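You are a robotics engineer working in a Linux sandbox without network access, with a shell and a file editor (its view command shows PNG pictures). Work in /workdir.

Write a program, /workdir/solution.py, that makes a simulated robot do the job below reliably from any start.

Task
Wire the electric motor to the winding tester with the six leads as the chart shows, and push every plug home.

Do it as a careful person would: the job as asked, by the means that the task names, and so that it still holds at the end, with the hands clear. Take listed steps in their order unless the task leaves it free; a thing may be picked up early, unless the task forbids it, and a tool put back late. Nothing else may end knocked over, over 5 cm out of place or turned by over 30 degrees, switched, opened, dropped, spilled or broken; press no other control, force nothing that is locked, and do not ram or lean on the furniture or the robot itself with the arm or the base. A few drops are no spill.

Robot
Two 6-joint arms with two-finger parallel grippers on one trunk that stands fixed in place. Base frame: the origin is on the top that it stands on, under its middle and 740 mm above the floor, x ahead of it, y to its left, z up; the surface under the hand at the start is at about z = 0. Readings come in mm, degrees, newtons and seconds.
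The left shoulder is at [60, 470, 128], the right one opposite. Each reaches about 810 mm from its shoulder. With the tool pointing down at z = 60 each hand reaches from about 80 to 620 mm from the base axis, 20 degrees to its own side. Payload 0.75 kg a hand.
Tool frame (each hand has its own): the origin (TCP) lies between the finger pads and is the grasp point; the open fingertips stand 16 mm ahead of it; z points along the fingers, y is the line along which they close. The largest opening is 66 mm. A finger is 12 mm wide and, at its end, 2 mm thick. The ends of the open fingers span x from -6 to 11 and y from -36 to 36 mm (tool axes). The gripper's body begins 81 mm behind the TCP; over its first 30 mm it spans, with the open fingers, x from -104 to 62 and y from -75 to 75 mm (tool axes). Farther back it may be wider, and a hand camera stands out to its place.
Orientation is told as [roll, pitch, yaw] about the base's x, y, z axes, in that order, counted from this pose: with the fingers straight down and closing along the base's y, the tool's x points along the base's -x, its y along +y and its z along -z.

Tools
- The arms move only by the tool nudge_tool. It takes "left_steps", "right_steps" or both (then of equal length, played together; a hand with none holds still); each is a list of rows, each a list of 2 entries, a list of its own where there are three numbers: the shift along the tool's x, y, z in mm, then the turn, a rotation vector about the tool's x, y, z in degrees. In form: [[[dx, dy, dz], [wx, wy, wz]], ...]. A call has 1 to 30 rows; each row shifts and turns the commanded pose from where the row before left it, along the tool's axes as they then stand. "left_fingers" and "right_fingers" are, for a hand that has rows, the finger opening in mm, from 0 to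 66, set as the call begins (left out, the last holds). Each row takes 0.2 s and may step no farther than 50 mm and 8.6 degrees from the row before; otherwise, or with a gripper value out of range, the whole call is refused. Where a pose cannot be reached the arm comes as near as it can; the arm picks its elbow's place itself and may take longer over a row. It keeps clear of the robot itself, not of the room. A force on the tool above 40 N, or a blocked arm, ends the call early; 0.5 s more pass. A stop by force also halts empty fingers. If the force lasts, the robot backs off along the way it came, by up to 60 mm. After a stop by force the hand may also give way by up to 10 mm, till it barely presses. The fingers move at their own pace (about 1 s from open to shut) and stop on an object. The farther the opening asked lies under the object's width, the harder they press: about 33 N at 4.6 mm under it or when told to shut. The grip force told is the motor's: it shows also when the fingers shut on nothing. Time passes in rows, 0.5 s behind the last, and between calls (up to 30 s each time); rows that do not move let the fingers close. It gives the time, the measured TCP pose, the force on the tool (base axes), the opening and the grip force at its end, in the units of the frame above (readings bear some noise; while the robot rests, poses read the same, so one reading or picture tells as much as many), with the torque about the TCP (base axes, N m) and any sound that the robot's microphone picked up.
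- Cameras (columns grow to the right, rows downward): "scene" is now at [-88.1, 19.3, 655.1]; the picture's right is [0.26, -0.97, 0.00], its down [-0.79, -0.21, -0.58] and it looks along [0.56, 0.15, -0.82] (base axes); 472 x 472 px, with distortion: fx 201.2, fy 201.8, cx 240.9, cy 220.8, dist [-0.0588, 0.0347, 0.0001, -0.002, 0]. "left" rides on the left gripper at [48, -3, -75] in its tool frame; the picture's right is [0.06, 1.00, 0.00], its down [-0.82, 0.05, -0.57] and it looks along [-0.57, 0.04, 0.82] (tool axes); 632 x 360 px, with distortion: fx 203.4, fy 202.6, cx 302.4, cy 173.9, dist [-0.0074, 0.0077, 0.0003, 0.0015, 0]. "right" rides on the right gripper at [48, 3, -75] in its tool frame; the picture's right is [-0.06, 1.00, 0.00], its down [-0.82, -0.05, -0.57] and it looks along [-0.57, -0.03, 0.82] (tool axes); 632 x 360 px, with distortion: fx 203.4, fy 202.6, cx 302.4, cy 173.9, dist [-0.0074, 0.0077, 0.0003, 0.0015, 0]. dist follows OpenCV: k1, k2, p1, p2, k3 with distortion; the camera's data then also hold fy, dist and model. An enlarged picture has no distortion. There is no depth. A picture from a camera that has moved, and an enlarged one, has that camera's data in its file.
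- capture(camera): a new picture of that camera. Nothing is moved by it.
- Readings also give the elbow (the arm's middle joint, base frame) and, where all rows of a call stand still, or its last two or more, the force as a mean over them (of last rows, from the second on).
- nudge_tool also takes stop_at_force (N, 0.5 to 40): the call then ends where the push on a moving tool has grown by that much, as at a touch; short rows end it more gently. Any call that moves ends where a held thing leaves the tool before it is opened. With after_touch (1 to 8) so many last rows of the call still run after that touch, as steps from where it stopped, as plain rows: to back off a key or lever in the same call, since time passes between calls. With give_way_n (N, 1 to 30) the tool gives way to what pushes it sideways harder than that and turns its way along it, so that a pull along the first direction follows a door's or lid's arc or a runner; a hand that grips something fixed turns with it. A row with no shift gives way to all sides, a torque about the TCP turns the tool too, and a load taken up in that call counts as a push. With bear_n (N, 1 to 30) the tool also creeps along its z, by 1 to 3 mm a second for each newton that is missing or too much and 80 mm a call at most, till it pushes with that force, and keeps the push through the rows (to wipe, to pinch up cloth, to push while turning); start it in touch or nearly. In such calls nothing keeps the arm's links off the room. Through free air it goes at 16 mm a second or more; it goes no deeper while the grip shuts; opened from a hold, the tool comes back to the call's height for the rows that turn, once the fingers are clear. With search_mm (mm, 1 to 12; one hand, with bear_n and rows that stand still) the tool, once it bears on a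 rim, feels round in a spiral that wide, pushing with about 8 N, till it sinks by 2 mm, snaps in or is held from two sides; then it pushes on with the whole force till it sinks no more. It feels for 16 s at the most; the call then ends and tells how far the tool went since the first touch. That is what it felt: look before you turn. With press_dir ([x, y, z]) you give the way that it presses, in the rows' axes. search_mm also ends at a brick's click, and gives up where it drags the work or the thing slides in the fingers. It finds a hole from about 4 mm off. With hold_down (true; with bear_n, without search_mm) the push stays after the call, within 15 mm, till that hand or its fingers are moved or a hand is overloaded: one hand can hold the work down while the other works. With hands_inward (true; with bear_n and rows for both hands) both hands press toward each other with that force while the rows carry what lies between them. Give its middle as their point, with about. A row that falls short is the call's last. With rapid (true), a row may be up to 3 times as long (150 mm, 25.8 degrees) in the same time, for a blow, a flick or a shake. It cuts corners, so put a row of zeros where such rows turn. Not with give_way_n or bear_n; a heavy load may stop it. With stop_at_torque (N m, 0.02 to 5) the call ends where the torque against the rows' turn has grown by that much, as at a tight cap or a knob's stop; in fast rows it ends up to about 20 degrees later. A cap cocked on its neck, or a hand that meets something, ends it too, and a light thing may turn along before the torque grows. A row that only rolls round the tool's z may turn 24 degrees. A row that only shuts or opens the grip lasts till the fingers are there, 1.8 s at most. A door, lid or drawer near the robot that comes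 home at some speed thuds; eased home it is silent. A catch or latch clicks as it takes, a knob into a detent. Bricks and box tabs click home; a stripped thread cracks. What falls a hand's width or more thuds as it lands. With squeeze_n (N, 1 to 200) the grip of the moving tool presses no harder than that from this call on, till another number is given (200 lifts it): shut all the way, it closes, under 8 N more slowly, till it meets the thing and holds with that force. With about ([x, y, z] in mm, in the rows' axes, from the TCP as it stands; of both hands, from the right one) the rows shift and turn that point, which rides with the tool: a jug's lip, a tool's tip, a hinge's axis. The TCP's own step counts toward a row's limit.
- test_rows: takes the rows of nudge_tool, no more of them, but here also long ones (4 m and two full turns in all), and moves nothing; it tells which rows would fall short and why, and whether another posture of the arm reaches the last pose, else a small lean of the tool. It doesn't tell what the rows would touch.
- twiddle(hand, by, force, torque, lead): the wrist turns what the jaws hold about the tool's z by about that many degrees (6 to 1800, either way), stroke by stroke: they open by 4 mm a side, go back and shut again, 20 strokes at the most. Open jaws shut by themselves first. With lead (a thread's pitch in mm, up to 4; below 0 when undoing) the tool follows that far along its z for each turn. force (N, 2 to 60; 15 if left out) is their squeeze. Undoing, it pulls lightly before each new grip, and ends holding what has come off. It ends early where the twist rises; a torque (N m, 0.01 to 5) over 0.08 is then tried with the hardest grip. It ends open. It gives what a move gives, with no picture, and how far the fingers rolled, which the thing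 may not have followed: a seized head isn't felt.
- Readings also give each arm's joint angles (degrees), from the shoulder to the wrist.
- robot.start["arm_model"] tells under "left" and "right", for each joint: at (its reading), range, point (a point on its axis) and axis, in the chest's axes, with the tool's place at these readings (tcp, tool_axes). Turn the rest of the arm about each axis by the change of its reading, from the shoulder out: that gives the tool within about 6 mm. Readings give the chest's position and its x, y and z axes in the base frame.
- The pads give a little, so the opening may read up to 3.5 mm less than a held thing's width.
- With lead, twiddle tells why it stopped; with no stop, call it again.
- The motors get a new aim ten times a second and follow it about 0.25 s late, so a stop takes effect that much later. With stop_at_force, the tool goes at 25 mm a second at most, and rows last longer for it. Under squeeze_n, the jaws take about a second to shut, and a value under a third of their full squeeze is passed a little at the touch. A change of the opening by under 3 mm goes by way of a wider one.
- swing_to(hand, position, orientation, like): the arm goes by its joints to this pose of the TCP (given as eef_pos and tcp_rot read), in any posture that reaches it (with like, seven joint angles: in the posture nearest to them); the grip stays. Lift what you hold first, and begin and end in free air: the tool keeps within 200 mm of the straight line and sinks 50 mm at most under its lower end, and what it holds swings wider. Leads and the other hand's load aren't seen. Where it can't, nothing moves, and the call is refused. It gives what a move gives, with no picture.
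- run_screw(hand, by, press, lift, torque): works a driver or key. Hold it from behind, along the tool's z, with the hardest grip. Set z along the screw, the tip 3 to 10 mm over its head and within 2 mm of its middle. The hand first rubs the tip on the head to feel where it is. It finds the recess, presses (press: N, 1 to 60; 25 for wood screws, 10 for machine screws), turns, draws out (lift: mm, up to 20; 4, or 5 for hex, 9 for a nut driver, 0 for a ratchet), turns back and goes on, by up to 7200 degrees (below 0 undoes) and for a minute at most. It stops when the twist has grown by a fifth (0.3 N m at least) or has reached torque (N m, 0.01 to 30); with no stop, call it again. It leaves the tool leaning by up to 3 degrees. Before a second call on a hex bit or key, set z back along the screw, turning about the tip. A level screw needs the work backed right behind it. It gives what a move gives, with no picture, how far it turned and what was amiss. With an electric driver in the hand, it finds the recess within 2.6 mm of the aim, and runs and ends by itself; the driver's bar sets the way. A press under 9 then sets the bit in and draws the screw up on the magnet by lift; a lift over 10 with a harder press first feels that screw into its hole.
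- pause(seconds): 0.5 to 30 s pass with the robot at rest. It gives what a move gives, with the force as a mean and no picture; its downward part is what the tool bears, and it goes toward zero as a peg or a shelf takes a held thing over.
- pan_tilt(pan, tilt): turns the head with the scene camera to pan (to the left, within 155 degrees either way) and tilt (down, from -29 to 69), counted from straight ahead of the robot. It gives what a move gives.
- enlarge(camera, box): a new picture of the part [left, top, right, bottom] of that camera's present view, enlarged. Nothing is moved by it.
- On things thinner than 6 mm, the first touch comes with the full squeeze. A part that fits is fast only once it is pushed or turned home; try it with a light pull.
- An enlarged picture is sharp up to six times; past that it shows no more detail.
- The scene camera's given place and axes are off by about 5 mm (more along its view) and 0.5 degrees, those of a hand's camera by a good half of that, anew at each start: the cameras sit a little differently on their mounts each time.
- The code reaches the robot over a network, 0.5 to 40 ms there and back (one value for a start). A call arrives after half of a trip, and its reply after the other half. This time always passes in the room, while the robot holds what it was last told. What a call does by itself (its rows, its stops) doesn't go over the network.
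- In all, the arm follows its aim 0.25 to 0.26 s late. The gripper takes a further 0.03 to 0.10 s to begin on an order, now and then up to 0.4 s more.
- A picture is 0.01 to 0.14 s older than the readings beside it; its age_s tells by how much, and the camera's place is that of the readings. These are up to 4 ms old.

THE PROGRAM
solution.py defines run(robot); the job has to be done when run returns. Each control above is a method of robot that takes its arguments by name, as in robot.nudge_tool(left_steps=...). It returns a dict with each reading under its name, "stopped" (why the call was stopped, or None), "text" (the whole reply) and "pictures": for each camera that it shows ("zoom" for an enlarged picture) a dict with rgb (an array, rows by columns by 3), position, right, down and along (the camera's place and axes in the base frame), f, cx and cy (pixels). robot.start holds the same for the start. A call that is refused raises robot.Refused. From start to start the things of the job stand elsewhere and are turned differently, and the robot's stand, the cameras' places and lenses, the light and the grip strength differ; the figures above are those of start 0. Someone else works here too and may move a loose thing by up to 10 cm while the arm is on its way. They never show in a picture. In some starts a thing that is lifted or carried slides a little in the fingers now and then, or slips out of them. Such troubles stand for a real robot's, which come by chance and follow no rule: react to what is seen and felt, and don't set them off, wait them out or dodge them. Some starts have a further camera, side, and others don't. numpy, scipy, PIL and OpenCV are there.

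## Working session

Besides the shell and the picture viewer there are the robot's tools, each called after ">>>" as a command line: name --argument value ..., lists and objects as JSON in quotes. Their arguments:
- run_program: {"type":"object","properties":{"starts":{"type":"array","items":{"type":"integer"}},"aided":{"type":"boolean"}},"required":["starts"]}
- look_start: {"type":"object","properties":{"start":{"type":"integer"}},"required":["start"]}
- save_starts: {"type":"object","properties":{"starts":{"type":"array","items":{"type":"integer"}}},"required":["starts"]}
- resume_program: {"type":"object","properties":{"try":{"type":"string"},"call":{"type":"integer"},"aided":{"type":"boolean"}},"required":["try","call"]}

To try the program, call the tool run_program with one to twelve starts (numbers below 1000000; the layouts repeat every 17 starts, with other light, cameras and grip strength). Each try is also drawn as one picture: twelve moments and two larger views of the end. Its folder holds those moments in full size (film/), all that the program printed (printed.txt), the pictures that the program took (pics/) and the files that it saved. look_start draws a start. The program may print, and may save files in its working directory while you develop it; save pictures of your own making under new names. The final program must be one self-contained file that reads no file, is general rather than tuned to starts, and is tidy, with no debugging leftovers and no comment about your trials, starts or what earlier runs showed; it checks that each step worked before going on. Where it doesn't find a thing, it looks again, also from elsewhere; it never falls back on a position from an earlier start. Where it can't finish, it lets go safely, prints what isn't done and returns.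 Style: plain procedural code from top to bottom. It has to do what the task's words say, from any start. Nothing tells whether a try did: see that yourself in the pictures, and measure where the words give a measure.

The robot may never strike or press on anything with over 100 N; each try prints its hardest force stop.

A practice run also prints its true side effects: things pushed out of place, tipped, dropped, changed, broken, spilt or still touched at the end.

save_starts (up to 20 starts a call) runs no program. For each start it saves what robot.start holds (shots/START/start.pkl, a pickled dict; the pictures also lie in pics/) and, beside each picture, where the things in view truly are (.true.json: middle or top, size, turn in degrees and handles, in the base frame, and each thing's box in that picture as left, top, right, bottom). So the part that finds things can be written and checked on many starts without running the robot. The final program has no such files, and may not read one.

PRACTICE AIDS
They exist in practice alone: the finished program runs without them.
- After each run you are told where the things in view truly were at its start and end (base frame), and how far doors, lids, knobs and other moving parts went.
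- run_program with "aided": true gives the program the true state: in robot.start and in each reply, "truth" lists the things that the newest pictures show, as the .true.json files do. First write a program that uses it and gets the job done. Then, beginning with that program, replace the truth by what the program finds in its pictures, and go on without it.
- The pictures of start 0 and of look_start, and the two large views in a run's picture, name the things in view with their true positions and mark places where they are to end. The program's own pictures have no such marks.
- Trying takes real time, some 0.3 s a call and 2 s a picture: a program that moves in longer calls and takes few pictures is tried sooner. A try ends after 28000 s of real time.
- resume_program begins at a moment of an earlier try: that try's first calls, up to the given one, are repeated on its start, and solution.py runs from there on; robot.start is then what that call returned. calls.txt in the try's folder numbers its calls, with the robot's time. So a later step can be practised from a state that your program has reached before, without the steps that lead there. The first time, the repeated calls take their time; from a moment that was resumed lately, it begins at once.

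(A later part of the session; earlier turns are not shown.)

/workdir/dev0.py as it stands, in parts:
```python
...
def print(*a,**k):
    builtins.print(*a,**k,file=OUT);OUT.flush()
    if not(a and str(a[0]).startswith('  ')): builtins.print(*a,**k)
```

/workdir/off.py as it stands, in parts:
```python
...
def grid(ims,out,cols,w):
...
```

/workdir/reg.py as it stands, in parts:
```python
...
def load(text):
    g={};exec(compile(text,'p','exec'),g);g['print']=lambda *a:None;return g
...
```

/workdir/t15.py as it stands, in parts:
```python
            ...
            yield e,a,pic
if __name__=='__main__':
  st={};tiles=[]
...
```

```bash
cd /workdir && sed -n 900,1447p solution.py
```

```text
    return best


def find_plugs(arm, colours):
    """Look over the table for a loose plug of each colour, on the arm's own side first. Gives those found."""
    best = dict.fromkeys(colours, (0.5, None))
    for x, y in SEARCH[arm["name"]]:
        missing = [colour for colour in colours if best[colour][0] <= SURE]
        if missing and overlook(arm, x, y):
            for colour in missing:
                best[colour] = max(best[colour], plug_in_view(arm, colour), key=score_of)
    return {colour: plug for colour, (_, plug) in best.items() if plug}


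def find_plug(arm, colour):
    return find_plugs(arm, [colour]).get(colour)


def grasp_pose(plug, grip, tilt, lean, twist):
    """The pose that has the plug between the fingers and their lowest corner on what it lies on, and the way in."""
    way, half, press = (plug[1], 7.5, 0) if grip == BODY else (-plug[1], 3.5, 1.5)
    tilt -= np.clip(-np.degrees(way[2]), -12, 15)
    axes = tool_axes(heading(way) + twist, tilt, lean)
    spot, inward = plug[0] - grip * plug[1], axes @ about_y(tilt)[:, 2]
    floor = np.clip(spot[2] - 7.8, -1.5, max(0, spot[2] - 10.5)) - press
    lowest = (hand_points(2 * half) @ axes.T)[:, 2].min()
    return spot - inward * (spot[2] + lowest - floor) / inward[2], axes, inward


def plan_grasp(arm, plug, grip):
    """The most upright grasp that the arm can reach and the hand has room for: tilt, lean and twist."""
    if grip == BODY:
        grasps = product((TILT, 24, 34, 20), (0, 8, -8, 15, -15), (0, -10, 10))
    else:
        grasps = product((-8, -20) if grip in CORD else (TILT, 18, 8, -8, -20) if grip == NECK else (TILT, 18, 38, 8),
                         (0, *np.outer((10, 17, 24, 31, 38, 45), (1, -1)).ravel()), (0, -12, 12, -24, 24))
    weights = (2 if grip == BODY else 0.3, 1, 1.3)
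    for grasp in sorted(grasps, key=lambda grasp: np.abs(np.subtract(grasp, (TILT, 0, 0))) @ weights):
        place, axes, inward = grasp_pose(plug, grip, *grasp)
        if all(reachable(arm, place - back * inward, axes, 18, 6) for back in (0, 45)):
            return grasp
    return None


def free_spots(arm, plug):
    """Places within its lead's reach where the held plug would lie clear of other things, best first."""
    shades, free, corner = arm["plan"]
    bare = free & (np.abs(cv2.GaussianBlur(shades, (0, 0), 1)).max(2) < 0.25)
    clear, way = cv2.distanceTransform(bare.astype(np.uint8), cv2.DIST_L2, 3), np.array([0., arm["side"], 0])
    outmost = plug[0] @ way if arm["anchor"] is None else max(plug[0] @ way, min(arm["anchor"] @ way + 440, 340))
    spots = []
    for shift in box_points((-200, 200), (-130, -10), (0, 0), 8) * [1, arm["side"], 0]:
        line = [plug[0][0], 0, 6] + shift + (outmost - np.arange(0, 76, 5)[:, None]) * way
        gap = sample(clear, (line - corner)[None, :, :2], 0).min()
        if free_room(line) > 70 and line[0, 0] > 140:
            spots.append((min(gap, 20) - 0.04 * np.linalg.norm(shift), (line[0], way)))
    spots = [spot for _, spot in sorted(spots, key=score_of, reverse=True)[:30]]
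    return sorted(spots, key=lambda spot: plan_grasp(arm, spot, BODY) is None) + [plug]


def see_held(arm, doubt=False):
    """Measure how the plug lies in the fingers. Gives the picture, or None if the plug isn't seen there."""
    place, axes = pose(arm)
    tip, way = place + axes @ arm["plug"][0], axes @ arm["plug"][1]
    pic = picture(arm, tip - 25 * way, 56)
    frame = np.c_[way, axes[:, 1], np.cross(way, axes[:, 1])]
    stiffness = np.kron(np.eye(2), frame) @ np.diag([1, 0.3, 3, 1, 0.5, 0.5]) @ np.kron(np.eye(2), frame).T
    ways = {pitch: turn(pitch * axes[:, 1]) @ way for pitch in range(-24, 25, 3)}
    guesses = {pitch: (tip + BODY * (other - way), other) for pitch, other in ways.items()}
    share, plug = max((fit_plug(pic, *guesses[pitch], stiffness, GRIPPED) for pitch in (0, -6, 6)), key=score_of)
    if share < (0.85 if doubt else 0.68):
        trials = search_plug(pic, list(guesses.values()), box_points((-12, 12), (-2, 2), (-3, 3), 1) @ frame.T, GRIPPED)
        fits = [fit_plug(pic, *guess, stiffness, GRIPPED) for _, guess in trials[:4]]
        share, plug = max([(share + 0.06, plug)] + fits, key=score_of)
    if share < 0.55:
        return None
    arm["plug"] = axes.T @ (plug[0] - place), axes.T @ plug[1]
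    return pic


def holds(arm, grip=BODY):
    return (9 if grip == BODY else 1.5) < arm["width"] < 12.5


def shut(arm):
    """Shut the fingers, and again if a stop halted them."""
    if not send(arm, [], 0, rest=5):
        send(arm, [], 0, rest=5)


def across_plug(way):
    """The direction, in the tool's axes, in which the fingers come onto a plug that points this way."""
    return unit(UP - way[2] * way)


def let_go(arm):
    """Open the fingers and draw them off the plug."""
    way = arm.pop("plug")[1]
    send(arm, [], 20, rest=3)
    place, axes = pose(arm)
    return slide(arm, place - 45 * axes @ across_plug(way), axes)


def take(arm, plug, grip, anchor):
    """Shut the fingers on a plug that lies on the table and lift it. Its lead may be fixed at anchor."""
    grasp = plan_grasp(arm, plug, grip)
    if grasp is None:
        return False
    place, axes, inward = grasp_pose(plug, grip, *grasp)
    if not travel(arm, inverse(arm, place - 45 * inward, axes), 16 if grip == BODY else 14):
        return False
    middle = (plug[0] - 31 * plug[1]) * [1, 1, 0] + 6 * UP
    pic = picture(arm, middle, 55)
    yaws = heading(plug[1]) + np.array([0, -4, 4, -8, 8])
    share, plug = plug_on_table(pic, middle, yaws, (0, -6, 6, -12, 12, -18, 18), 10, 8)
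    place, axes, inward = grasp_pose(plug, grip, *grasp)
    if share < 0.5 or not settle(arm, place - 14 * inward, axes, TIP, inward, 0.8):
        return False
    slide(arm, place, axes, 5, free=False, stop_at_force=25)
    if grip != BODY:
        slide(arm, place + max(pose(arm)[0][2] - place[2] - 2.5, 0) * UP, axes, fingers=10, free=False)
    if arm["force"][2] > 14:
        ease(arm)
    shut(arm)
    now, now_axes = pose(arm)
    way = about_y(grasp[0]) @ [-1 if grip == BODY else 1, 0, 0]
    arm["plug"], arm["anchor"] = (now_axes.T @ (plug[0] - grip * plug[1] - now) * [1, 0, 1] + grip * way, way), anchor
    lifted = place - 45 * inward + (10 if grip == POINT else -10) * plug[1]
    if holds(arm, grip) and slide(arm, lifted, axes, 15, rest=1) and holds(arm, grip):
        return True
    let_go(arm)
    return False


def put_down(arm, spots):
    """Lay the held plug on the table, at the first spot (a plug's tip and way) with room for the hand, and let go."""
    held_tip, held_way = arm["plug"]
    facing = -np.sign(held_way[0])
    tilt = facing * np.degrees(np.arcsin(held_way[2]))
    for (tip, way), lean, twist in product(spots, (0, 15, -15), (0, -25, 25)):
        axes = tool_axes(heading(facing * way) + twist, tilt, lean)
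        place = tip - 31 * way - axes @ (held_tip - 31 * held_way)
        place[2] = 1.5 + max(6 - (axes @ held_tip)[2], -(hand_points(12) @ axes.T)[:, 2].min())
        if not holds(arm, NECK):
            break
        if reachable(arm, place, axes, 20, 4) and travel(arm, inverse(arm, place + 25 * UP, axes)):
            slide(arm, place, axes, 8, free=False, stop_at_force=15)
            break
    return let_go(arm)


# ---------------------------------------------------------------- plugging in

STIFFNESS = np.array([2.5, 4., 5., 1.8, 3.5, 0.25])     # of the joints, N m per degree
SHIFT_ONLY = np.diag([1, 1, 1, 1e4, 1e4, 1e4])          # keeps a fitted outline from turning
BORE = (3.2, 2.5)                                       # radii of the metal ring in a socket
HOVER = 20                                              # a pin's distance from its socket while both are measured


def socket_of(face, index):
    """A socket's mouth and the way into it."""
    return face["place"] + face["turned"] @ face["sockets"][index], -face["turned"][:, 2]


def track_face(arm, face, pic):
    """Follow a face that may have been shifted on the table. Tells whether the picture shows it."""
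    outline = face_outline(face)
    hidden = hidden_by(arm, pic, plugged_bulk(50))
    for searched in (False, True):
        guess = find_face(pic, face, face["place"], 0.5) if searched else (face["place"], face["turned"])
        if guess is None:
            break
        place, axes, agree = fit_outline(pic, outline, *guess, (5, 4, 3, 2, 1.2, 1.2), (0.05, 0.5))
        shown = sample(hidden, project(pic, place + outline[0] @ axes.T)[None], 255)[0] == 0
        if shown.mean() > 0.25 and agree[shown].mean() > 0.7:
            face["place"], face["turned"] = place, axes
            return True
    return False


def look_at_face(arm, face, first=0):
    """Look at a face and note where it stands. Gives the picture, or None."""
    for i, (distance, tilt, yaw) in enumerate(np.roll(face["views"], -first, 0)):
        view = view_posture(arm, face["place"], distance, tilt, face_yaw(face) + yaw)
        if travel(arm, view, None if "plug" in arm else 66):
            pic = picture(arm, face["place"], face["border"][1] + 50)
            if track_face(arm, face, pic):
                return pic
        if i == 0:
            seek_face(arm, face, face["place"][:2])
    return None


def rings(pic, mouth, axes, radii):
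    """Points on circles round a socket's mouth, and their normals in the picture."""
    a = np.arange(90) * np.pi / 45
    offsets = np.vstack([radius * np.c_[np.cos(a), np.sin(a), 0 * a] @ axes.T for radius in radii])
    points = mouth + offsets
    return points, normals_to(project(pic, points + np.cross(offsets, axes[:, 2]) / 50) - project(pic, points))


def search_rings(pic, face, index, radii, reach):
    """How well circles round a socket lie along the picture's edges at best, and their middle then."""
    mouth, axes = socket_of(face, index)[0], face["turned"]
    points, normals = rings(pic, mouth, axes, radii)
    shifts = box_points((-reach, reach), (-reach, reach), (0, 0), 0.2) @ axes.T
    field = edge_field(pic, max(1, 0.2 * scale_at(pic, mouth)))
    scores = edge_strength(field, project(pic, points + shifts[:, None]), normals).mean(1)
    return scores.max(), mouth + shifts[scores.argmax()]


def find_socket(pic, face, index):
    """A socket's mouth as a close picture shows it, or None."""
    score, mouth = search_rings(pic, face, index, (face["radius"], *BORE), 7)
    if score < 0.12:
        return None
    for _ in range(2):
        points, normals = rings(pic, mouth, face["turned"], [face["radius"]])
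        edges = sharp_edges(pic, project(pic, points), normals, 0.5 * scale_at(pic, mouth))
        mouth = mouth + pose_step(pic, points, normals, *edges, mouth, 0.5, SHIFT_ONLY, np.zeros(6))[0][:3]
    return mouth


def socket_state(pic, face, index):
    """Whether a picture shows a socket's plug "home" or standing "out", the socket "empty" or both "hidden",
    and how far the plug is from home."""
    (mouth, into), axes = socket_of(face, index), face["turned"]
    home, shifts = mouth + PIN * into, box_points((-1, 1), (-1, 1), (-2, 18), 0.5) @ axes.T
    score, (tip, _) = search_plug(pic, [(home, into)], shifts, (-1, PIN - 1))[0]
    seen, gap = score > 0.16, (home - tip) @ into
    if seen and gap > 3.5:
        return "out", gap
    if search_rings(pic, face, index, BORE, 1)[0] > 0.38:
        return "empty", gap
    return "home" if seen else "hidden", gap


def plan_push(arm, face, index, held):
    """The tool's axes in which a plug that is held like this can be pushed into a socket."""
    (tip, way), (mouth, into) = held, socket_of(face, index)
    inward = unit(np.cross([0, 1, 0], way))
    for margin, roll in product((2.5, 0), face["rolls"]):
        across = face["turned"] @ about_z(roll) @ [0, -1, 0]
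        axes = np.c_[into, across, np.cross(into, across)] @ np.array([way, inward, np.cross(way, inward)])
        if all(reachable(arm, mouth + depth * into - axes @ tip, axes, opening, margin)
               for depth, opening in ((-HOVER, 10), (PIN, 10), (PIN, 20))):
            return axes
    return None


def strain(arm, q, point, force):
    """The lead of the joints' aims that makes a point of the tool push with a force."""
    place, axes, points, directions = links(arm, q)
    return np.cross(directions, place + axes @ point - points) @ force / 1000 / STIFFNESS


def stroke(arm, mouth, way, axes, goal, most, step=2.):
    """Drive the held plug's tip along a line through mouth, holding it on the line as the force grows.
    Ends at a snap, at the depth goal or where the force most(depth) brings it no farther; gives the depth."""
    tip, aside, force, stalled = arm["plug"][0], np.zeros(3), 0., 0
    arm["heard"] = ""
    place, now_axes = pose(arm)
    depth = (place + now_axes @ tip - mouth) @ way
    for _ in range(40):
        if depth >= goal or stalled == 2 or "snap" in arm["heard"] or not holds(arm):
            break
        target = mouth + (depth + step) * way - axes @ tip
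        q, led = (nearest_posture(arm, target + shift, axes, posture(arm)) for shift in (0, aside))
        if not send(arm, [aim_for(arm, led, q - posture(arm)) + strain(arm, q, tip, force * way)]):
            break
        place, now_axes = pose(arm)
        off = place + now_axes @ tip - mouth
        gain, depth = off @ way - depth, off @ way
        aside = np.clip(aside - 0.5 * (off - depth * way), -5, 5)
        stalled = stalled + 1 if force >= most(depth) and gain < 0.3 else 0
        force = np.clip(force + 1.5 * (step - gain), 0, most(depth))
    return depth


def align(arm, face, index, doubt, aside):
    """Bring the held plug's tip just before a socket, aimed aside of it against the hand's droop.
    Gives the point aimed at and the tool's axes, or None."""
    mouth, into = socket_of(face, index)
    axes = plan_push(arm, face, index, arm["plug"])
    for _ in range(3):
        before = arm["plug"][0]
        if axes is None or not settle(arm, mouth - HOVER * into - axes @ before, axes, before, into, 2.):
            return None
        pic = see_held(arm, doubt) if holds(arm) else None
        mouth = None if pic is None else find_socket(pic, face, index)
        if mouth is None:
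            return None
        axes, doubt = turn_onto(axes @ arm["plug"][1], into) @ axes, False
        if np.linalg.norm(arm["plug"][0] - before) < 2:
            break
    tip, mouth = arm["plug"][0], mouth + aside * np.cross(into, axes[:, 1])
    return (mouth, axes) if settle(arm, mouth - 5 * into - axes @ tip, axes, tip, into, 0.6) else None


def carry_to(arm, face, index):
    """Carry the held plug to a socket, looking on the way whether the tester still stands where it stood."""
    if face is TESTER and look_at_face(arm, face) is None or not holds(arm):
        return False
    axes, (mouth, into) = plan_push(arm, face, index, arm["plug"]), socket_of(face, index)
    if axes is None:
        return False
    return travel(arm, inverse(arm, mouth - HOVER * into - axes @ arm["plug"][0], axes)) and holds(arm)


def plug_in(arm, face, index):
    """Push the held plug into a socket. Tells whether it went in; if not, it is still held, clear of the socket."""
    into = -face["turned"][:, 2]
    for aside in (0, 0.6, -0.6):
        aligned = align(arm, face, index, aside != 0, face["droop"] + aside)
        if aligned is None:
            return False
        mouth, axes = aligned
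        depth = stroke(arm, mouth, into, axes, PIN + 4, lambda depth: 7 if depth < 4 else face["push"])
        if "snap" in arm["heard"] or depth > PIN - 2 or depth > 8 and not holds(arm):
            ease(arm)
            return True
        stroke(arm, mouth, -into, axes, 6, lambda _: 14, 3.)
    return False


def push_home(arm, face, index, gap):
    """Grip a plug that stands out of its socket and push it in."""
    way = about_y(TILT) @ [-1, 0, 0]
    held, (mouth, into) = (np.array([5., 0, 10.5]) + BODY * way, way), socket_of(face, index)
    colour = face["plugged"].pop(index)
    axes = plan_push(arm, face, index, held)
    face["plugged"][index] = colour
    if axes is None:
        return
    place, inward = mouth + (PIN - gap) * into - axes @ held[0], axes @ across_plug(way)
    if (travel(arm, inverse(arm, place - 45 * inward, axes), 20)
            and settle(arm, place - 18 * inward, axes, TIP, inward, 1.)):
        slide(arm, place, axes, 6, stop_at_force=15)
        shut(arm)
        arm["plug"], arm["anchor"] = held, None
        stroke(arm, mouth, into, axes, PIN + 4, lambda _: face["push"])
        ease(arm)
        let_go(arm)


def check_plugs(arm, face, indices):
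    """Note which of these plugs are home, push in what stands out and forget what is gone.
    A plug that was seen home and is now hidden by leads from both sides still counts."""
    for attempt in range(4):
        pic = look_at_face(arm, face, attempt % 2)
        seen = {index: socket_state(pic, face, index) for index in indices if pic}
        for index, (state, gap) in seen.items():
            if state == "home":
                face["home"].add(index)
                indices.remove(index)
            elif state != "hidden":
                face["home"].discard(index)
            if state == "out" and attempt in (1, 2):
                push_home(arm, face, index, gap)
        if not indices or attempt and face["home"].issuperset(indices):
            break
    for index, (state, _) in seen.items():
        if state != "out" and index not in face["home"]:
            del face["plugged"][index]


# ---------------------------------------------------------------- a lead that the motor stands on

SHAFT = np.array([-98., -10, -83])      # where it is gripped, in the axes of the motor's face


def loose_plugs(arm):
    """Where the plugs lie on this arm's side, by colour, the farthest from the robot first."""
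    middles = {colour: tip - 31 * way for colour, (tip, way) in find_plugs(arm, COLOURS).items()}
    return dict(sorted(middles.items(), key=lambda item: -item[1][0]))


def motor_leans():
    return MOTOR["turned"][2, 2] < np.cos(np.radians(0.85))


def neck_of(arm):
    place, axes = pose(arm)
    return place + axes @ (arm["plug"][0] - NECK * arm["plug"][1])


def grip_shaft(arm):
    """Shut the fingers on the motor's shaft."""
    shaft = MOTOR["place"] + MOTOR["turned"] @ SHAFT
    for tilt in (45, 35, 55):
        axes = tool_axes(face_yaw(MOTOR) - 90, tilt)
        if travel(arm, inverse(arm, shaft - 50 * axes[:, 2], axes), 36):
            settle(arm, shaft - 25 * axes[:, 2], axes, TIP, axes[:, 2], 1.5)
            slide(arm, shaft, axes, 8, stop_at_force=15)
            shut(arm)
            return 5 < arm["width"] < 20
    return False


def raise_shaft(arm, height, roll):
    """Lift the gripped shaft to a height, the motor rocking on its far end and rolled away from the robot."""
    (place, axes), along = pose(arm), MOTOR["turned"][:, 0]
    goal = place + (height - place[2]) * (UP + 0.5 * along)
    for force in (12, 16.5, 21, 25.5):
        q = nearest_posture(arm, goal, turn(-roll * along) @ axes, posture(arm))
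        send(arm, [aim_for(arm, q, q - posture(arm)) + strain(arm, q, np.zeros(3), force * UP)], rest=2)
        if pose(arm)[0][2] > height - 3:
            break


def draw_out(arm, far_plug, span):
    """Draw a held lead toward the robot, till it is a span from where its far plug lay."""
    corner = (MOTOR["place"] + MOTOR["turned"] @ [47, -80, 0]) * [1, 1, 0]
    leg = (neck_of(arm) - corner) * [1, 1, 0]
    length = np.linalg.norm(leg)
    bearing = max(205, 180 + np.degrees(np.arccos(min((corner[0] - 160) / (length + 50), 1))))
    spots = [corner + (length - 10) * about_z(b)[:, 0] for b in np.linspace(heading(leg) % 360, bearing, 4)[1:]]
    spots += [corner + (length + more) * about_z(bearing)[:, 0] for more in (10, 30, 50)]
    while np.linalg.norm(spots[-1] - far_plug) < span:
        spots.append(spots[-1] + [0, -25, 0])
    for spot in spots:
        axes = tool_axes(heading(corner - spot), 15)
        place = spot + 28 * UP - axes @ (arm["plug"][0] - NECK * arm["plug"][1])
        slide(arm, place, axes, rest=1, free=False)
        if not holds(arm, NECK) or arm["force"] @ unit(corner - spot) > 22:
            break
    slide(arm, place + 20 * UP + 20 * unit(corner - spot), axes, free=False)


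def free_lead(left, right, colour, far_plug, span):
    """Hold the motor up by its shaft and draw a lead from under it."""
    plug = find_plug(right, colour)
    if plug is None or not take(right, plug, NECK, None):
        return
    spots = free_spots(right, plug)
    if grip_shaft(left):
        place, axes = pose(left)
        raise_shaft(left, 80, 0)
        raise_shaft(left, 95, 6)
        draw_out(right, far_plug, span)
        down = (MOTOR["height"] + SHAFT[2] - place[2]) * (UP + 0.5 * MOTOR["turned"][:, 0])
        rested = nearest_posture(left, place + down, axes, posture(left))
        send(left, list(np.linspace(left["aim"], aim_for(left, rested, rested - posture(left)), 13)[1:]), rest=2)
    send(left, [], 36, rest=3)
    place, axes = pose(left)
    slide(left, place - 50 * axes[:, 2], axes)
    put_down(right, spots)
    park(right)


def free_motor(left, right):
    """Where the motor leans, it stands on the hindmost lead: free that."""
    hindmost = motor_leans() and next(iter(loose_plugs(left).items()), None)
    for span in (600, 750, 850):
        if not hindmost or not motor_leans():
            break
        free_lead(left, right, *hindmost, span)
        look_at_face(left, MOTOR)


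# ---------------------------------------------------------------- the job

# Each lead's sockets on the motor and on the tester, as the chart shows them.
CHART = dict(brown=("U1", "1"), red=("U2", "2"), black=("V1", "3"),
             yellow=("V2", "4"), grey=("W1", "5"), blue=("W2", "6"))
# The motor is wired from right to left, so that no plug is in the left hand's way.
MOTOR_ORDER = ("yellow", "grey", "red", "black", "blue", "brown")


def socket_index(face, colour):
    return face["labels"].index(CHART[colour][face is TESTER])


def anchor_of(colour):
    """Where a lead leaves its plug, if one of its ends is plugged in."""
    for face in (TESTER, MOTOR):
        if colour in face["plugged"].values():
            mouth, into = socket_of(face, socket_index(face, colour))
            return mouth - 44 * into
    return None


def wire_end(arm, face, colour, tries):
    """Put a loose plug of a lead into its socket on a face. A plug that is hard to get at is first laid elsewhere."""
    index, missed = socket_index(face, colour), 0
    for _ in islice(tries, 7):
        plug = find_plug(arm, colour)
        grips = [grip for grip in (BODY, BODY, NECK, *CORD, POINT) if plug and plan_grasp(arm, plug, grip)]
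        if not grips:
            return False
        grip = grips[missed % len(grips)]
        missed += 1
        if not take(arm, plug, grip, anchor_of(colour)):
            continue
        missed = 0
        if grip == BODY and see_held(arm) and carry_to(arm, face, index) and plug_in(arm, face, index):
            let_go(arm)
            face["plugged"][index] = colour
            check_plugs(arm, face, [index])
            if index in face["plugged"]:
                return True
        else:
            put_down(arm, free_spots(arm, plug))
            if grip == BODY and look_at_face(arm, face) is None:
                return False
    return False


def wire_face(arm, face, order, tries):
    """Plug in what a face lacks. A lead that fails is tried again after each other one that goes in."""
    while any(wire_end(arm, face, colour, tries) for colour in order if colour not in face["plugged"].values()):
        pass
    park(arm)


def wire(left, right):
    """Do the job, going over it again while anything is left undone."""
    if not survey(left, right):
        print("The motor or the tester was not found.")
        return
    free_motor(left, right)
    park(left)
    tester_order, tries = list({**loose_plugs(right), **CHART}), iter(range(50))
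    for _ in range(3):
        wire_face(right, TESTER, tester_order, tries)
        wire_face(left, MOTOR, MOTOR_ORDER, tries)
        for arm, face in ((right, TESTER), (left, MOTOR)):
            check_plugs(arm, face, list(face["plugged"]))
            park(arm)
        if not undone():
            return


def undone():
    return [f"{colour} at the {face['name']}" for face in (TESTER, MOTOR) for colour in CHART
            if socket_index(face, colour) not in face["home"]]


def run(robot):
    left, right = make_arms(robot)
    try:
        wire(left, right)
    except robot.Refused as refusal:
        print("Stopped, as the robot refused a call:", refusal)
        for arm in (left, right):
            if "plug" in arm:
                let_go(arm)
    print("Not plugged home: " + ", ".join(undone()) if undone() else "All six leads are plugged home at both ends.")
```

```bash
cd /workdir && cat last.py; ls; ls -d */*05[01]* 2>/dev/null | head -40
```

```text
from off import *
import cv2,numpy as np
T=[];M=[]
for d in sorted(glob.glob('runs/%s_start*'%sys.argv[1])):
    js=sorted(glob.glob(d+'/pics/*_zoom.json'),key=lambda f:int(os.path.basename(f).split('_')[0]));got={}
    for f in js[-8:]:
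        j=json.load(open(f));got['m' if j['along'][1]<-.3 or j['position'][1]>100 else 't']=f
    for k,L in (('t',T),('m',M)):
        im=cv2.imread(got[k][:-4]+'png')[...,::-1].astype(float);im=np.ascontiguousarray(np.clip(im*215/np.percentile(im,97),0,255).astype(np.uint8))
        cv2.putText(im,d.split('start')[1],(4,26),0,.9,(255,0,255),2);L.append(im)
grid(T,'a',3,632);grid(M,'b',3,632)
an1.py
an2.py
an3.py
cal.pkl
dev0.py
e1.py
e10.py
e11.py
e12.py
e13.py
e14.py
e15.py
e16.py
e17.py
e18.py
e19.py
e2.py
e20.py
e21.py
e22.py
e23.py
e24.py
e25.py
e26.py
e27.py
e28.py
e29.py
e3.py
e30.py
e31.py
e32.py
e33.py
e4.py
e5.py
e6.py
e7.py
e8.py
e9.py
edges.pkl
faces.pkl
feas.py
feas2.py
feas3.py
fin.py
final_v050.py
fr.pkl
full.py
fv.py
held.pkl
heldR.pkl
kin.py
last.py
lg.sh
lib0.py
mk.py
mont.py
mv.py
obs.pkl
off.py
pics
pr.py
pr2.py
pr3.py
probe_d.pkl
ps.py
ps2.py
reg.py
runs
seq.py
shots
sl.sh
solution.py
src
src_pre048
src_v018
src_v030
src_v032
src_v034
src_v037
src_v042
src_v046
src_v047
src_v048
src_v049
src_v050
start0
sv.py
t1.py
t10.py
t11.py
t12.py
t13.py
t14.py
t15.py
t16.py
t17.py
t18.py
t19.py
t2.py
t20.py
t21.py
t22.py
t23.py
t24.py
t25.py
t26.py
t27.py
t28.py
t29.py
t3.out
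t3.py
t30.py
t31.py
t32.py
t33.py
t34.py
t35.py
t36.py
t37.py
t38.py
t39.py
t4.py
t40.py
t41.py
t42.py
t5.py
t6.py
t7.py
t8.py
t9.py
tr.py
v
vis.py
wv.py
runs/050_start119
runs/050_start120
runs/050_start121
runs/050_start123
runs/050_start126
runs/050_start127
runs/050_start128
runs/050_start129
runs/050_start131
runs/050_start133
runs/050_start134
runs/050_start135
runs/051_start1003
runs/051_start12359
runs/051_start139
runs/051_start141
runs/051_start142
runs/051_start147
runs/051_start149
runs/051_start2008
runs/051_start40012
runs/051_start5006
runs/051_start7014
runs/051_start90013
```

```bash
cd /workdir && ls runs/051_start90013 | head; head -c 1500 runs/051_start90013/calls.txt; echo; cat runs/05[01]_start*/printed.txt | sort | uniq -c; cat $(ls runs/051_start90013/pics/*_zoom.json | head -1); echo; grep -c . runs/05[01]_start*/calls.txt
```

```text
calls.txt
film
film.png
pics
printed.txt
solution.py
1 1.4 s nudge_tool
2 3.6 s nudge_tool
3 3.6 s enlarge
4 8.9 s nudge_tool
5 8.9 s enlarge
6 14.0 s nudge_tool
7 14.0 s enlarge
8 17.7 s nudge_tool
9 17.7 s enlarge
10 20.9 s nudge_tool
11 20.9 s enlarge
12 25.4 s nudge_tool
13 27.4 s nudge_tool
14 27.4 s enlarge
15 31.7 s nudge_tool
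16 31.7 s enlarge
17 34.6 s nudge_tool
18 34.6 s enlarge
19 37.5 s nudge_tool
20 37.5 s enlarge
21 40.4 s nudge_tool
22 40.4 s enlarge
23 44.8 s nudge_tool
24 48.6 s nudge_tool
25 48.6 s enlarge
26 48.8 s enlarge
27 49.6 s enlarge
28 50.5 s enlarge
29 51.2 s enlarge
30 52.2 s enlarge
31 52.9 s enlarge
32 56.6 s nudge_tool
33 56.6 s enlarge
34 56.8 s enlarge
35 63.3 s nudge_tool
36 63.3 s enlarge
37 64.7 s nudge_tool
38 65.4 s nudge_tool
39 66.2 s nudge_tool
40 66.9 s nudge_tool
41 68.5 s nudge_tool
42 69.2 s nudge_tool
43 70.9 s nudge_tool
44 72.2 s nudge_tool
45 78.8 s nudge_tool
46 79.7 s nudge_tool
47 81.2 s nudge_tool
48 83.2 s nudge_tool
49 84.3 s nudge_tool
50 85.4 s nudge_tool
51 86.7 s nudge_tool
52 88.0 s nudge_tool
53 89.4 s nudge_tool
54 90.5 s nudge_tool
55 91.6 s nudge_tool
56 92.7 s nudge_tool
57 93.8 s nudge_tool
58 95.0 s nudge_tool
59 95.9 s nudge_tool
60 99.2 s nudge_tool
61 100.7 s nudge_tool
62 101.8 s nudge_tool
63 106.0 s nudge_tool
64 107.7 s nudge_tool
65 109.0 s nudge_tool
66 110.1 s nudge_tool
67 114.7 s nudge_tool
68 116.9 s nudge_tool
69 116.9 s enlarge
70 119.0 s nudge_tool
71 122.3 s nudge_tool
72 122.3 s enlarge
73 122.5 s enlarge
74 123.3 s enlarge
75 124.1 s enlarge
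     24 All six leads are plugged home at both ends.
{"position": [312.6, 334.6, 476.2], "right": [0.6669, 0.7446, -0.0283], "down": [0.3952, -0.3211, 0.8607], "along": [0.6318, -0.5851, -0.5084], "f": 372.6, "cx": 318.8, "cy": 320.3, "age_s": 0.076}
runs/050_start119/calls.txt:540
runs/050_start120/calls.txt:489
runs/050_start121/calls.txt:599
runs/050_start123/calls.txt:523
runs/050_start126/calls.txt:516
runs/050_start127/calls.txt:526
runs/050_start128/calls.txt:583
runs/050_start129/calls.txt:581
runs/050_start131/calls.txt:497
runs/050_start133/calls.txt:510
runs/050_start134/calls.txt:556
runs/050_start135/calls.txt:566
runs/051_start1003/calls.txt:585
runs/051_start12359/calls.txt:532
runs/051_start139/calls.txt:471
runs/051_start141/calls.txt:528
runs/051_start142/calls.txt:498
runs/051_start147/calls.txt:481
runs/051_start149/calls.txt:629
runs/051_start2008/calls.txt:564
runs/051_start40012/calls.txt:514
runs/051_start5006/calls.txt:551
runs/051_start7014/calls.txt:586
runs/051_start90013/calls.txt:602
```

```bash
cd /workdir && cat > cls.py <<'EOF'
import glob,json,os,sys,re
import numpy as np
def kind(j):
    z=j['position'][2];az=j['along'][2];f=j['f'];cy=j['cy']
    if 205<cy<275 and 500<f<620 and z<330 and abs(j['cx']-316)<120: return 'H'
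    if z<150 and cy>400: return 'T'
    if z<175 and f<700 and cy>275: return 't'
    if az<-0.8 and z>280: return 'O' if f<440 else 'c'
    if z>200 and az>-0.7: return 'F'
    return '?'
for d in sorted(glob.glob('runs/%s_start*'%sys.argv[1])):
    js=sorted(glob.glob(d+'/pics/*_zoom.json'),key=lambda f:int(os.path.basename(f).split('_')[0]))
    s=''.join(kind(json.load(open(f))) for f in js)
    s=s.replace('c','')
    print(d.split('start')[1].rjust(6),s.count('T')+s.count('t'),s)
EOF
python cls.py 049; echo; python cls.py 050; echo; python cls.py 051; grep -il "slip\|lost" runs/049_start*/printed.txt; head -60 runs/049_start102/printed.txt
```

```text
   102 16 FFFFFF?FFFOOOTFOOTHFHFOTHFHFOTHFHFOTHFHFOTHFHFOTHFHFOTOTOTHFOTHHFOTHHFOTHHFOTHHFOTHHFOTHHFFFFF
   104 14 FFFFFF?FFFOOOTFOOTHFHFOTHFHFOTHFHFOTHFHFOTHFHFOTHFHFOTOTHHFOOTHHFOTHHFOTHHFOTHHFOTHHFFF
   105 12 FFFFFF?FFFOOTHFHFOTHFHFOTHFHFOTHFHFOTHFHFOTHFHHHHFOTHHFOTHHFOTHHFOTHHFOTHHFOTHHFFF
   107 14 FFFFFF?FFFOOTFOOOTHFHFOTHFHFOTHFHFOTHFHFOTHFHFOOTHFHHFOTHHFOTHFOTHHFOTHHFOTHHFOTHHFOTHHFFF
   108 12 FFFFFF?FFFOOOTHFHFOTHFHFOTHFHFOOTHFHFOTHFHFOTHFHFOTHHFOOOTHHFOTHHFOTHHHFOTHHFOTHHFFF
   110 13 FFFFFF?FFFOOTFOOOTHFHFOTHFHFOTHFHFOTHFHFOOTHFHFOTHFHFOTHHFOTHHFOTHHFOTHHFOTHHFOTHHFFF
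   111 13 FFFFFF?FFFOOTFOOTHFHFOTHFHFOTHFHFOTHFHFOTHFHFOTHFHFOTHHFOTHHFOTHHFOTHHFOTHHFOTHHFFF
   112 14 FFFFFF?FFFOOOTFOOTHFHFOTHFHFOTHFHFOTHFHFOTHFHFOTHFHFOTOTHHFOTHHHFOTHHFOTHHFOTHHFOTHHFFF
   113 12 FFFFFF?FFFOOOTHFHFOTHFHFOTHFHFOTHFHFOTHFHFOOTHFHFOTHHFOOOOTHHFOTHHFOTHHFOTHHFOTHHFFF
   115 14 FFFFFF?FFFOOOTFOOTHFHFOTHFHHFOTHFHFOTHFHFOTHFHFOTHFHFOTOTHHFOTHHFOTHHFOTHHFOTHHFOTHHFFFFFFOOOOOOFFOOOOOOFF
   117 15 FFFFFF?FFFOOTFOOTHFHFOTHFHFOTHFHFOTHFHFOTHFHFOOTHFHFOTOTHHHFOTHHFOTHHFOTHHFOTOTHHFOTHHFFF
   118 16 FFFFFF?FFFOOOOOOOTFOTFOOOTOTHFHFOTHFHFOTHFHFOTHFHFOTHFHFOTHFHFOTOTHHFOTHHFOTHHHFOTHHFOTHHFOTHHFFF

   119 14 FFFFFF?FFFOOOTFOOOOTHFHFOTHFHFOTHFHFOTHFHFOTHFHFOTHFHFOTOTHHFOTHHFOTHHFOTHHFOTHHFOTHHFFF
   120 12 FFFFFF?FFFOOOTHFHFOTHFHFOTHFHFOTHFHFOTHFHFOOTHFHFOTHHFOTHHFOTHHFOTHHFOTHHFOTHHFFF
   121 16 FFFFFF?FFFOOOTFOOTHFHFOTHFHFOTHFHFOTOTHFHHFOTHFHFOTHFHFOTOTOTHHFOOTHHFOTHHFOTHHFOTHHHFOTHHFFF
   123 14 FFFFFF?FFFOOOTOTHFHFOTHFHFOTHFHFOTHFHFOTHFHFOOTHFHFOTOTHHFOTHHFOTHHFOTHHFOTHHFOTHHFFF
   126 13 FFFFFF?FFFOOOTOTHFHFOTHFHFOTHFHFOTHFHFOTHFHFOTHFHHFOTHHFOTHHFOTHHFOTHHFOTHHFOTHHFFF
   127 13 FFFFFF?FFFOOTFOOTHFHFOTHFHFOTHFHFOTHFHFOOTHFHFOTHFHFOTHHFOTHHFOTHHFOTHHFOTHHFOTHHFFF
   128 15 FFFFFF?FFFOOTFOOTHFHFOTHFHFOTHFHFOTOTHFHFOTHFHFOTHFHFOTHHHFOTHHFOTHHHFOTOTHHFOTHHFOTHHFFF
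   129 14 FFFFFF?FFFOOOTFOOTHFHFOTHFHFOTHFHFOTHFHFOTHFHFOTHFHFOTOTHHHFOTHHHFOTHHFOTHHHFOTHHFOTHHFFF
   131 13 FFFFFF?FFFOOTOTHFHFOTHFHFOTHFHFOTHFHFOTHFHFOTHFHFOTHHFOTHHFOTHHFOTHHFOTHHFOTHHHFFF
   133 14 FFFFFF?FFFOOOTOTHFHFOTHFHFOTHFHFOTHFHFOTHFHFOOTHFHFOTHHFOTHHFOTHHFOTHHFOTHHFOTHFOTHHFFF
   134 14 FFFFFF?FFFOOTFOOTHFHHFOTHFHFOTHFHFOTHFHFOTHFHFOTHFHFOTOTHHFOTHHFOTHHHFOTHHFOTHHFOTHHFFF
   135 15 FFFFFF?FFFOOTFOOTOTHFHFOTHFHFOTHFHFOTHFHFOTHFHFOTHFHFOTOTHHFOTHHFOTHHFOTHHFOTHHFOTHHFFF

  1003 16 FFFFFF?FFFOOOTFOOTHFHFOTHFHFOOOTHFHFOTOTHFHFOTHFHFOTHFHFOTOTHHFOTHHFOTHHFOTOTHHFOTHHFOTHHFFF
 12359 14 FFFFFF?FFFOOOTFOOTHFHFOTHFHFOTHFHFOTHFHFOTHFHFOTHFHFOTOTHHFOTHHFOTHHFOTHHFOTHHFOTHHFFF
   139 12 FFFFFF?FFFOOTHFHFOTHFHFOTHFHFOTHFHFOTHFHFOTHFHFOTHHFOTHHFOTHHFOTHHFOTHHFOTHHFFF
   141 13 FFFFFF?FFFOOTFOOOTHFHFOTHFHFOTHFHFOTHFHFOTHFHFOOTHFHFOTHHFOTHHFOTHHFOTHHFOTHHFOTHHFFFF
   142 12 FFFFFF?FFFOOOTHFHFOTHFHFOTHFHFOOTHFHHFOTHFHFOTHFHFOTHHFOOOTHHFOTHHFOTHHFOTHHFOTHHFFF
   147 12 FFFFFF?FFFOOOTHFHFOTHFHFOTHFHFOTHFHFOTHFHFOOTHFHFOTHHFOTHHFOTHHHFOTHHFOTHHFOTHHHFFF
   149 15 FFFFFF?FFFOOOTFOOTHFHFOTHFHFOTHFHFOTHFHFOTHFHHHHHHHHFOTHFHHFOTOTHHFOTHHHHFOTHHHFOTOTHHFOTHHHFOTHHFFFFFF
  2008 14 FFFFFF?FFFOOOTFOOTHFHFOTHFHFOTHFHFOTHFHFOTHFHFOTHFHFOTOTHHFOOTHHFOTHHFOTHHFOTHHFOTHHFFF
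 40012 12 FFFFFF?FFFOOOTHFHFOTHFHFOTHFHFOTHFHFOTHFHFOOTHFHFOTHHFOOOTHHFOTHHHFOTHHFOTHHFOTHHFFF
  5006 13 FFFFFF?FFFOOTFOOOTHFHFOTHFHHFOTHFHFOTHFHFOOTHFHFOTHFHFOTHHFOTHHFOTHHFOTHHHFOTHHFOTHHFFF
  7014 15 FFFFFF?FFFOOOTFOOTHFHFOTHFHFOTHFFOTHFHFOTHFHHFOTHFHFOTHFHFOTOTHHFOTHHFOTHHFOTHHHFOTHHHFOTHHFFF
 90013 16 FFFFFF?FFFOOTFOOTHFHFOTHFHFOTHFHFOTHFHFOTHFHFOTHFHFOTOTOTOTHHFOTHHFOTHHFOTHHFOTHHHFOTHHHFFFFF
lean 0.29 75
t black 1 35
t yellow 1 39
t blue 1 37
t brown 1 39
t red 1 40
t grey 1 42
m yellow 1 79
m grey 1 36
m red 1 37
m black 1 36
m blue 1 36
m brown 1 34
All six leads are plugged home at both ends.
```

```bash
cd /workdir && cat > cls2.py <<'EOF'
from off import *
import cv2,numpy as np,re
def kind(j):
    z=j['position'][2];az=j['along'][2];f=j['f'];cy=j['cy']
    if 205<cy<275 and 500<f<620 and z<330 and abs(j['cx']-316)<120: return 'H'
    if z<150 and cy>400: return 'T'
    if z<175 and f<700 and cy>275: return 't'
    if az<-0.8 and z>280: return 'O' if f<440 else 'c'
    if z>200 and az>-0.7: return 'F'
    return '?'
def seq(d):
    js=sorted(glob.glob(d+'/pics/*_zoom.json'),key=lambda f:int(os.path.basename(f).split('_')[0]))
    L=[(kind(json.load(open(f))),f) for f in js]
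    return [x for x in L if x[0]!='c']
def tile(k,f,tag):
    im=cv2.imread(f[:-4]+'png')[...,::-1].astype(float);im=np.ascontiguousarray(np.clip(im*215/np.percentile(im,97),0,255).astype(np.uint8))
    cv2.putText(im,'%s %s %s'%(tag,k,os.path.basename(f).split('_')[0]),(4,30),0,1.,(255,0,255),2);return im
if __name__=='__main__':
    T=[]
    for d,pat,n in (('051_start7014','OTHFFOT',6),('050_start133','HHFOTHFOTHHF',None),('051_start149','THFHHHHHHHHF',None)):
        L=seq('runs/'+d);s=''.join(k for k,_ in L);i=s.find(pat)
        idx={'051_start7014':range(i+1,i+7),'050_start133':range(i+3,i+9),'051_start149':[i+1,i+3,i+5,i+7,i+10,i+11]}[d]
        T+=[tile(*L[j],d.split('start')[1]) for j in idx]
    grid(T,'a',3,600)
EOF
python cls2.py
```

```text
(no output)
```

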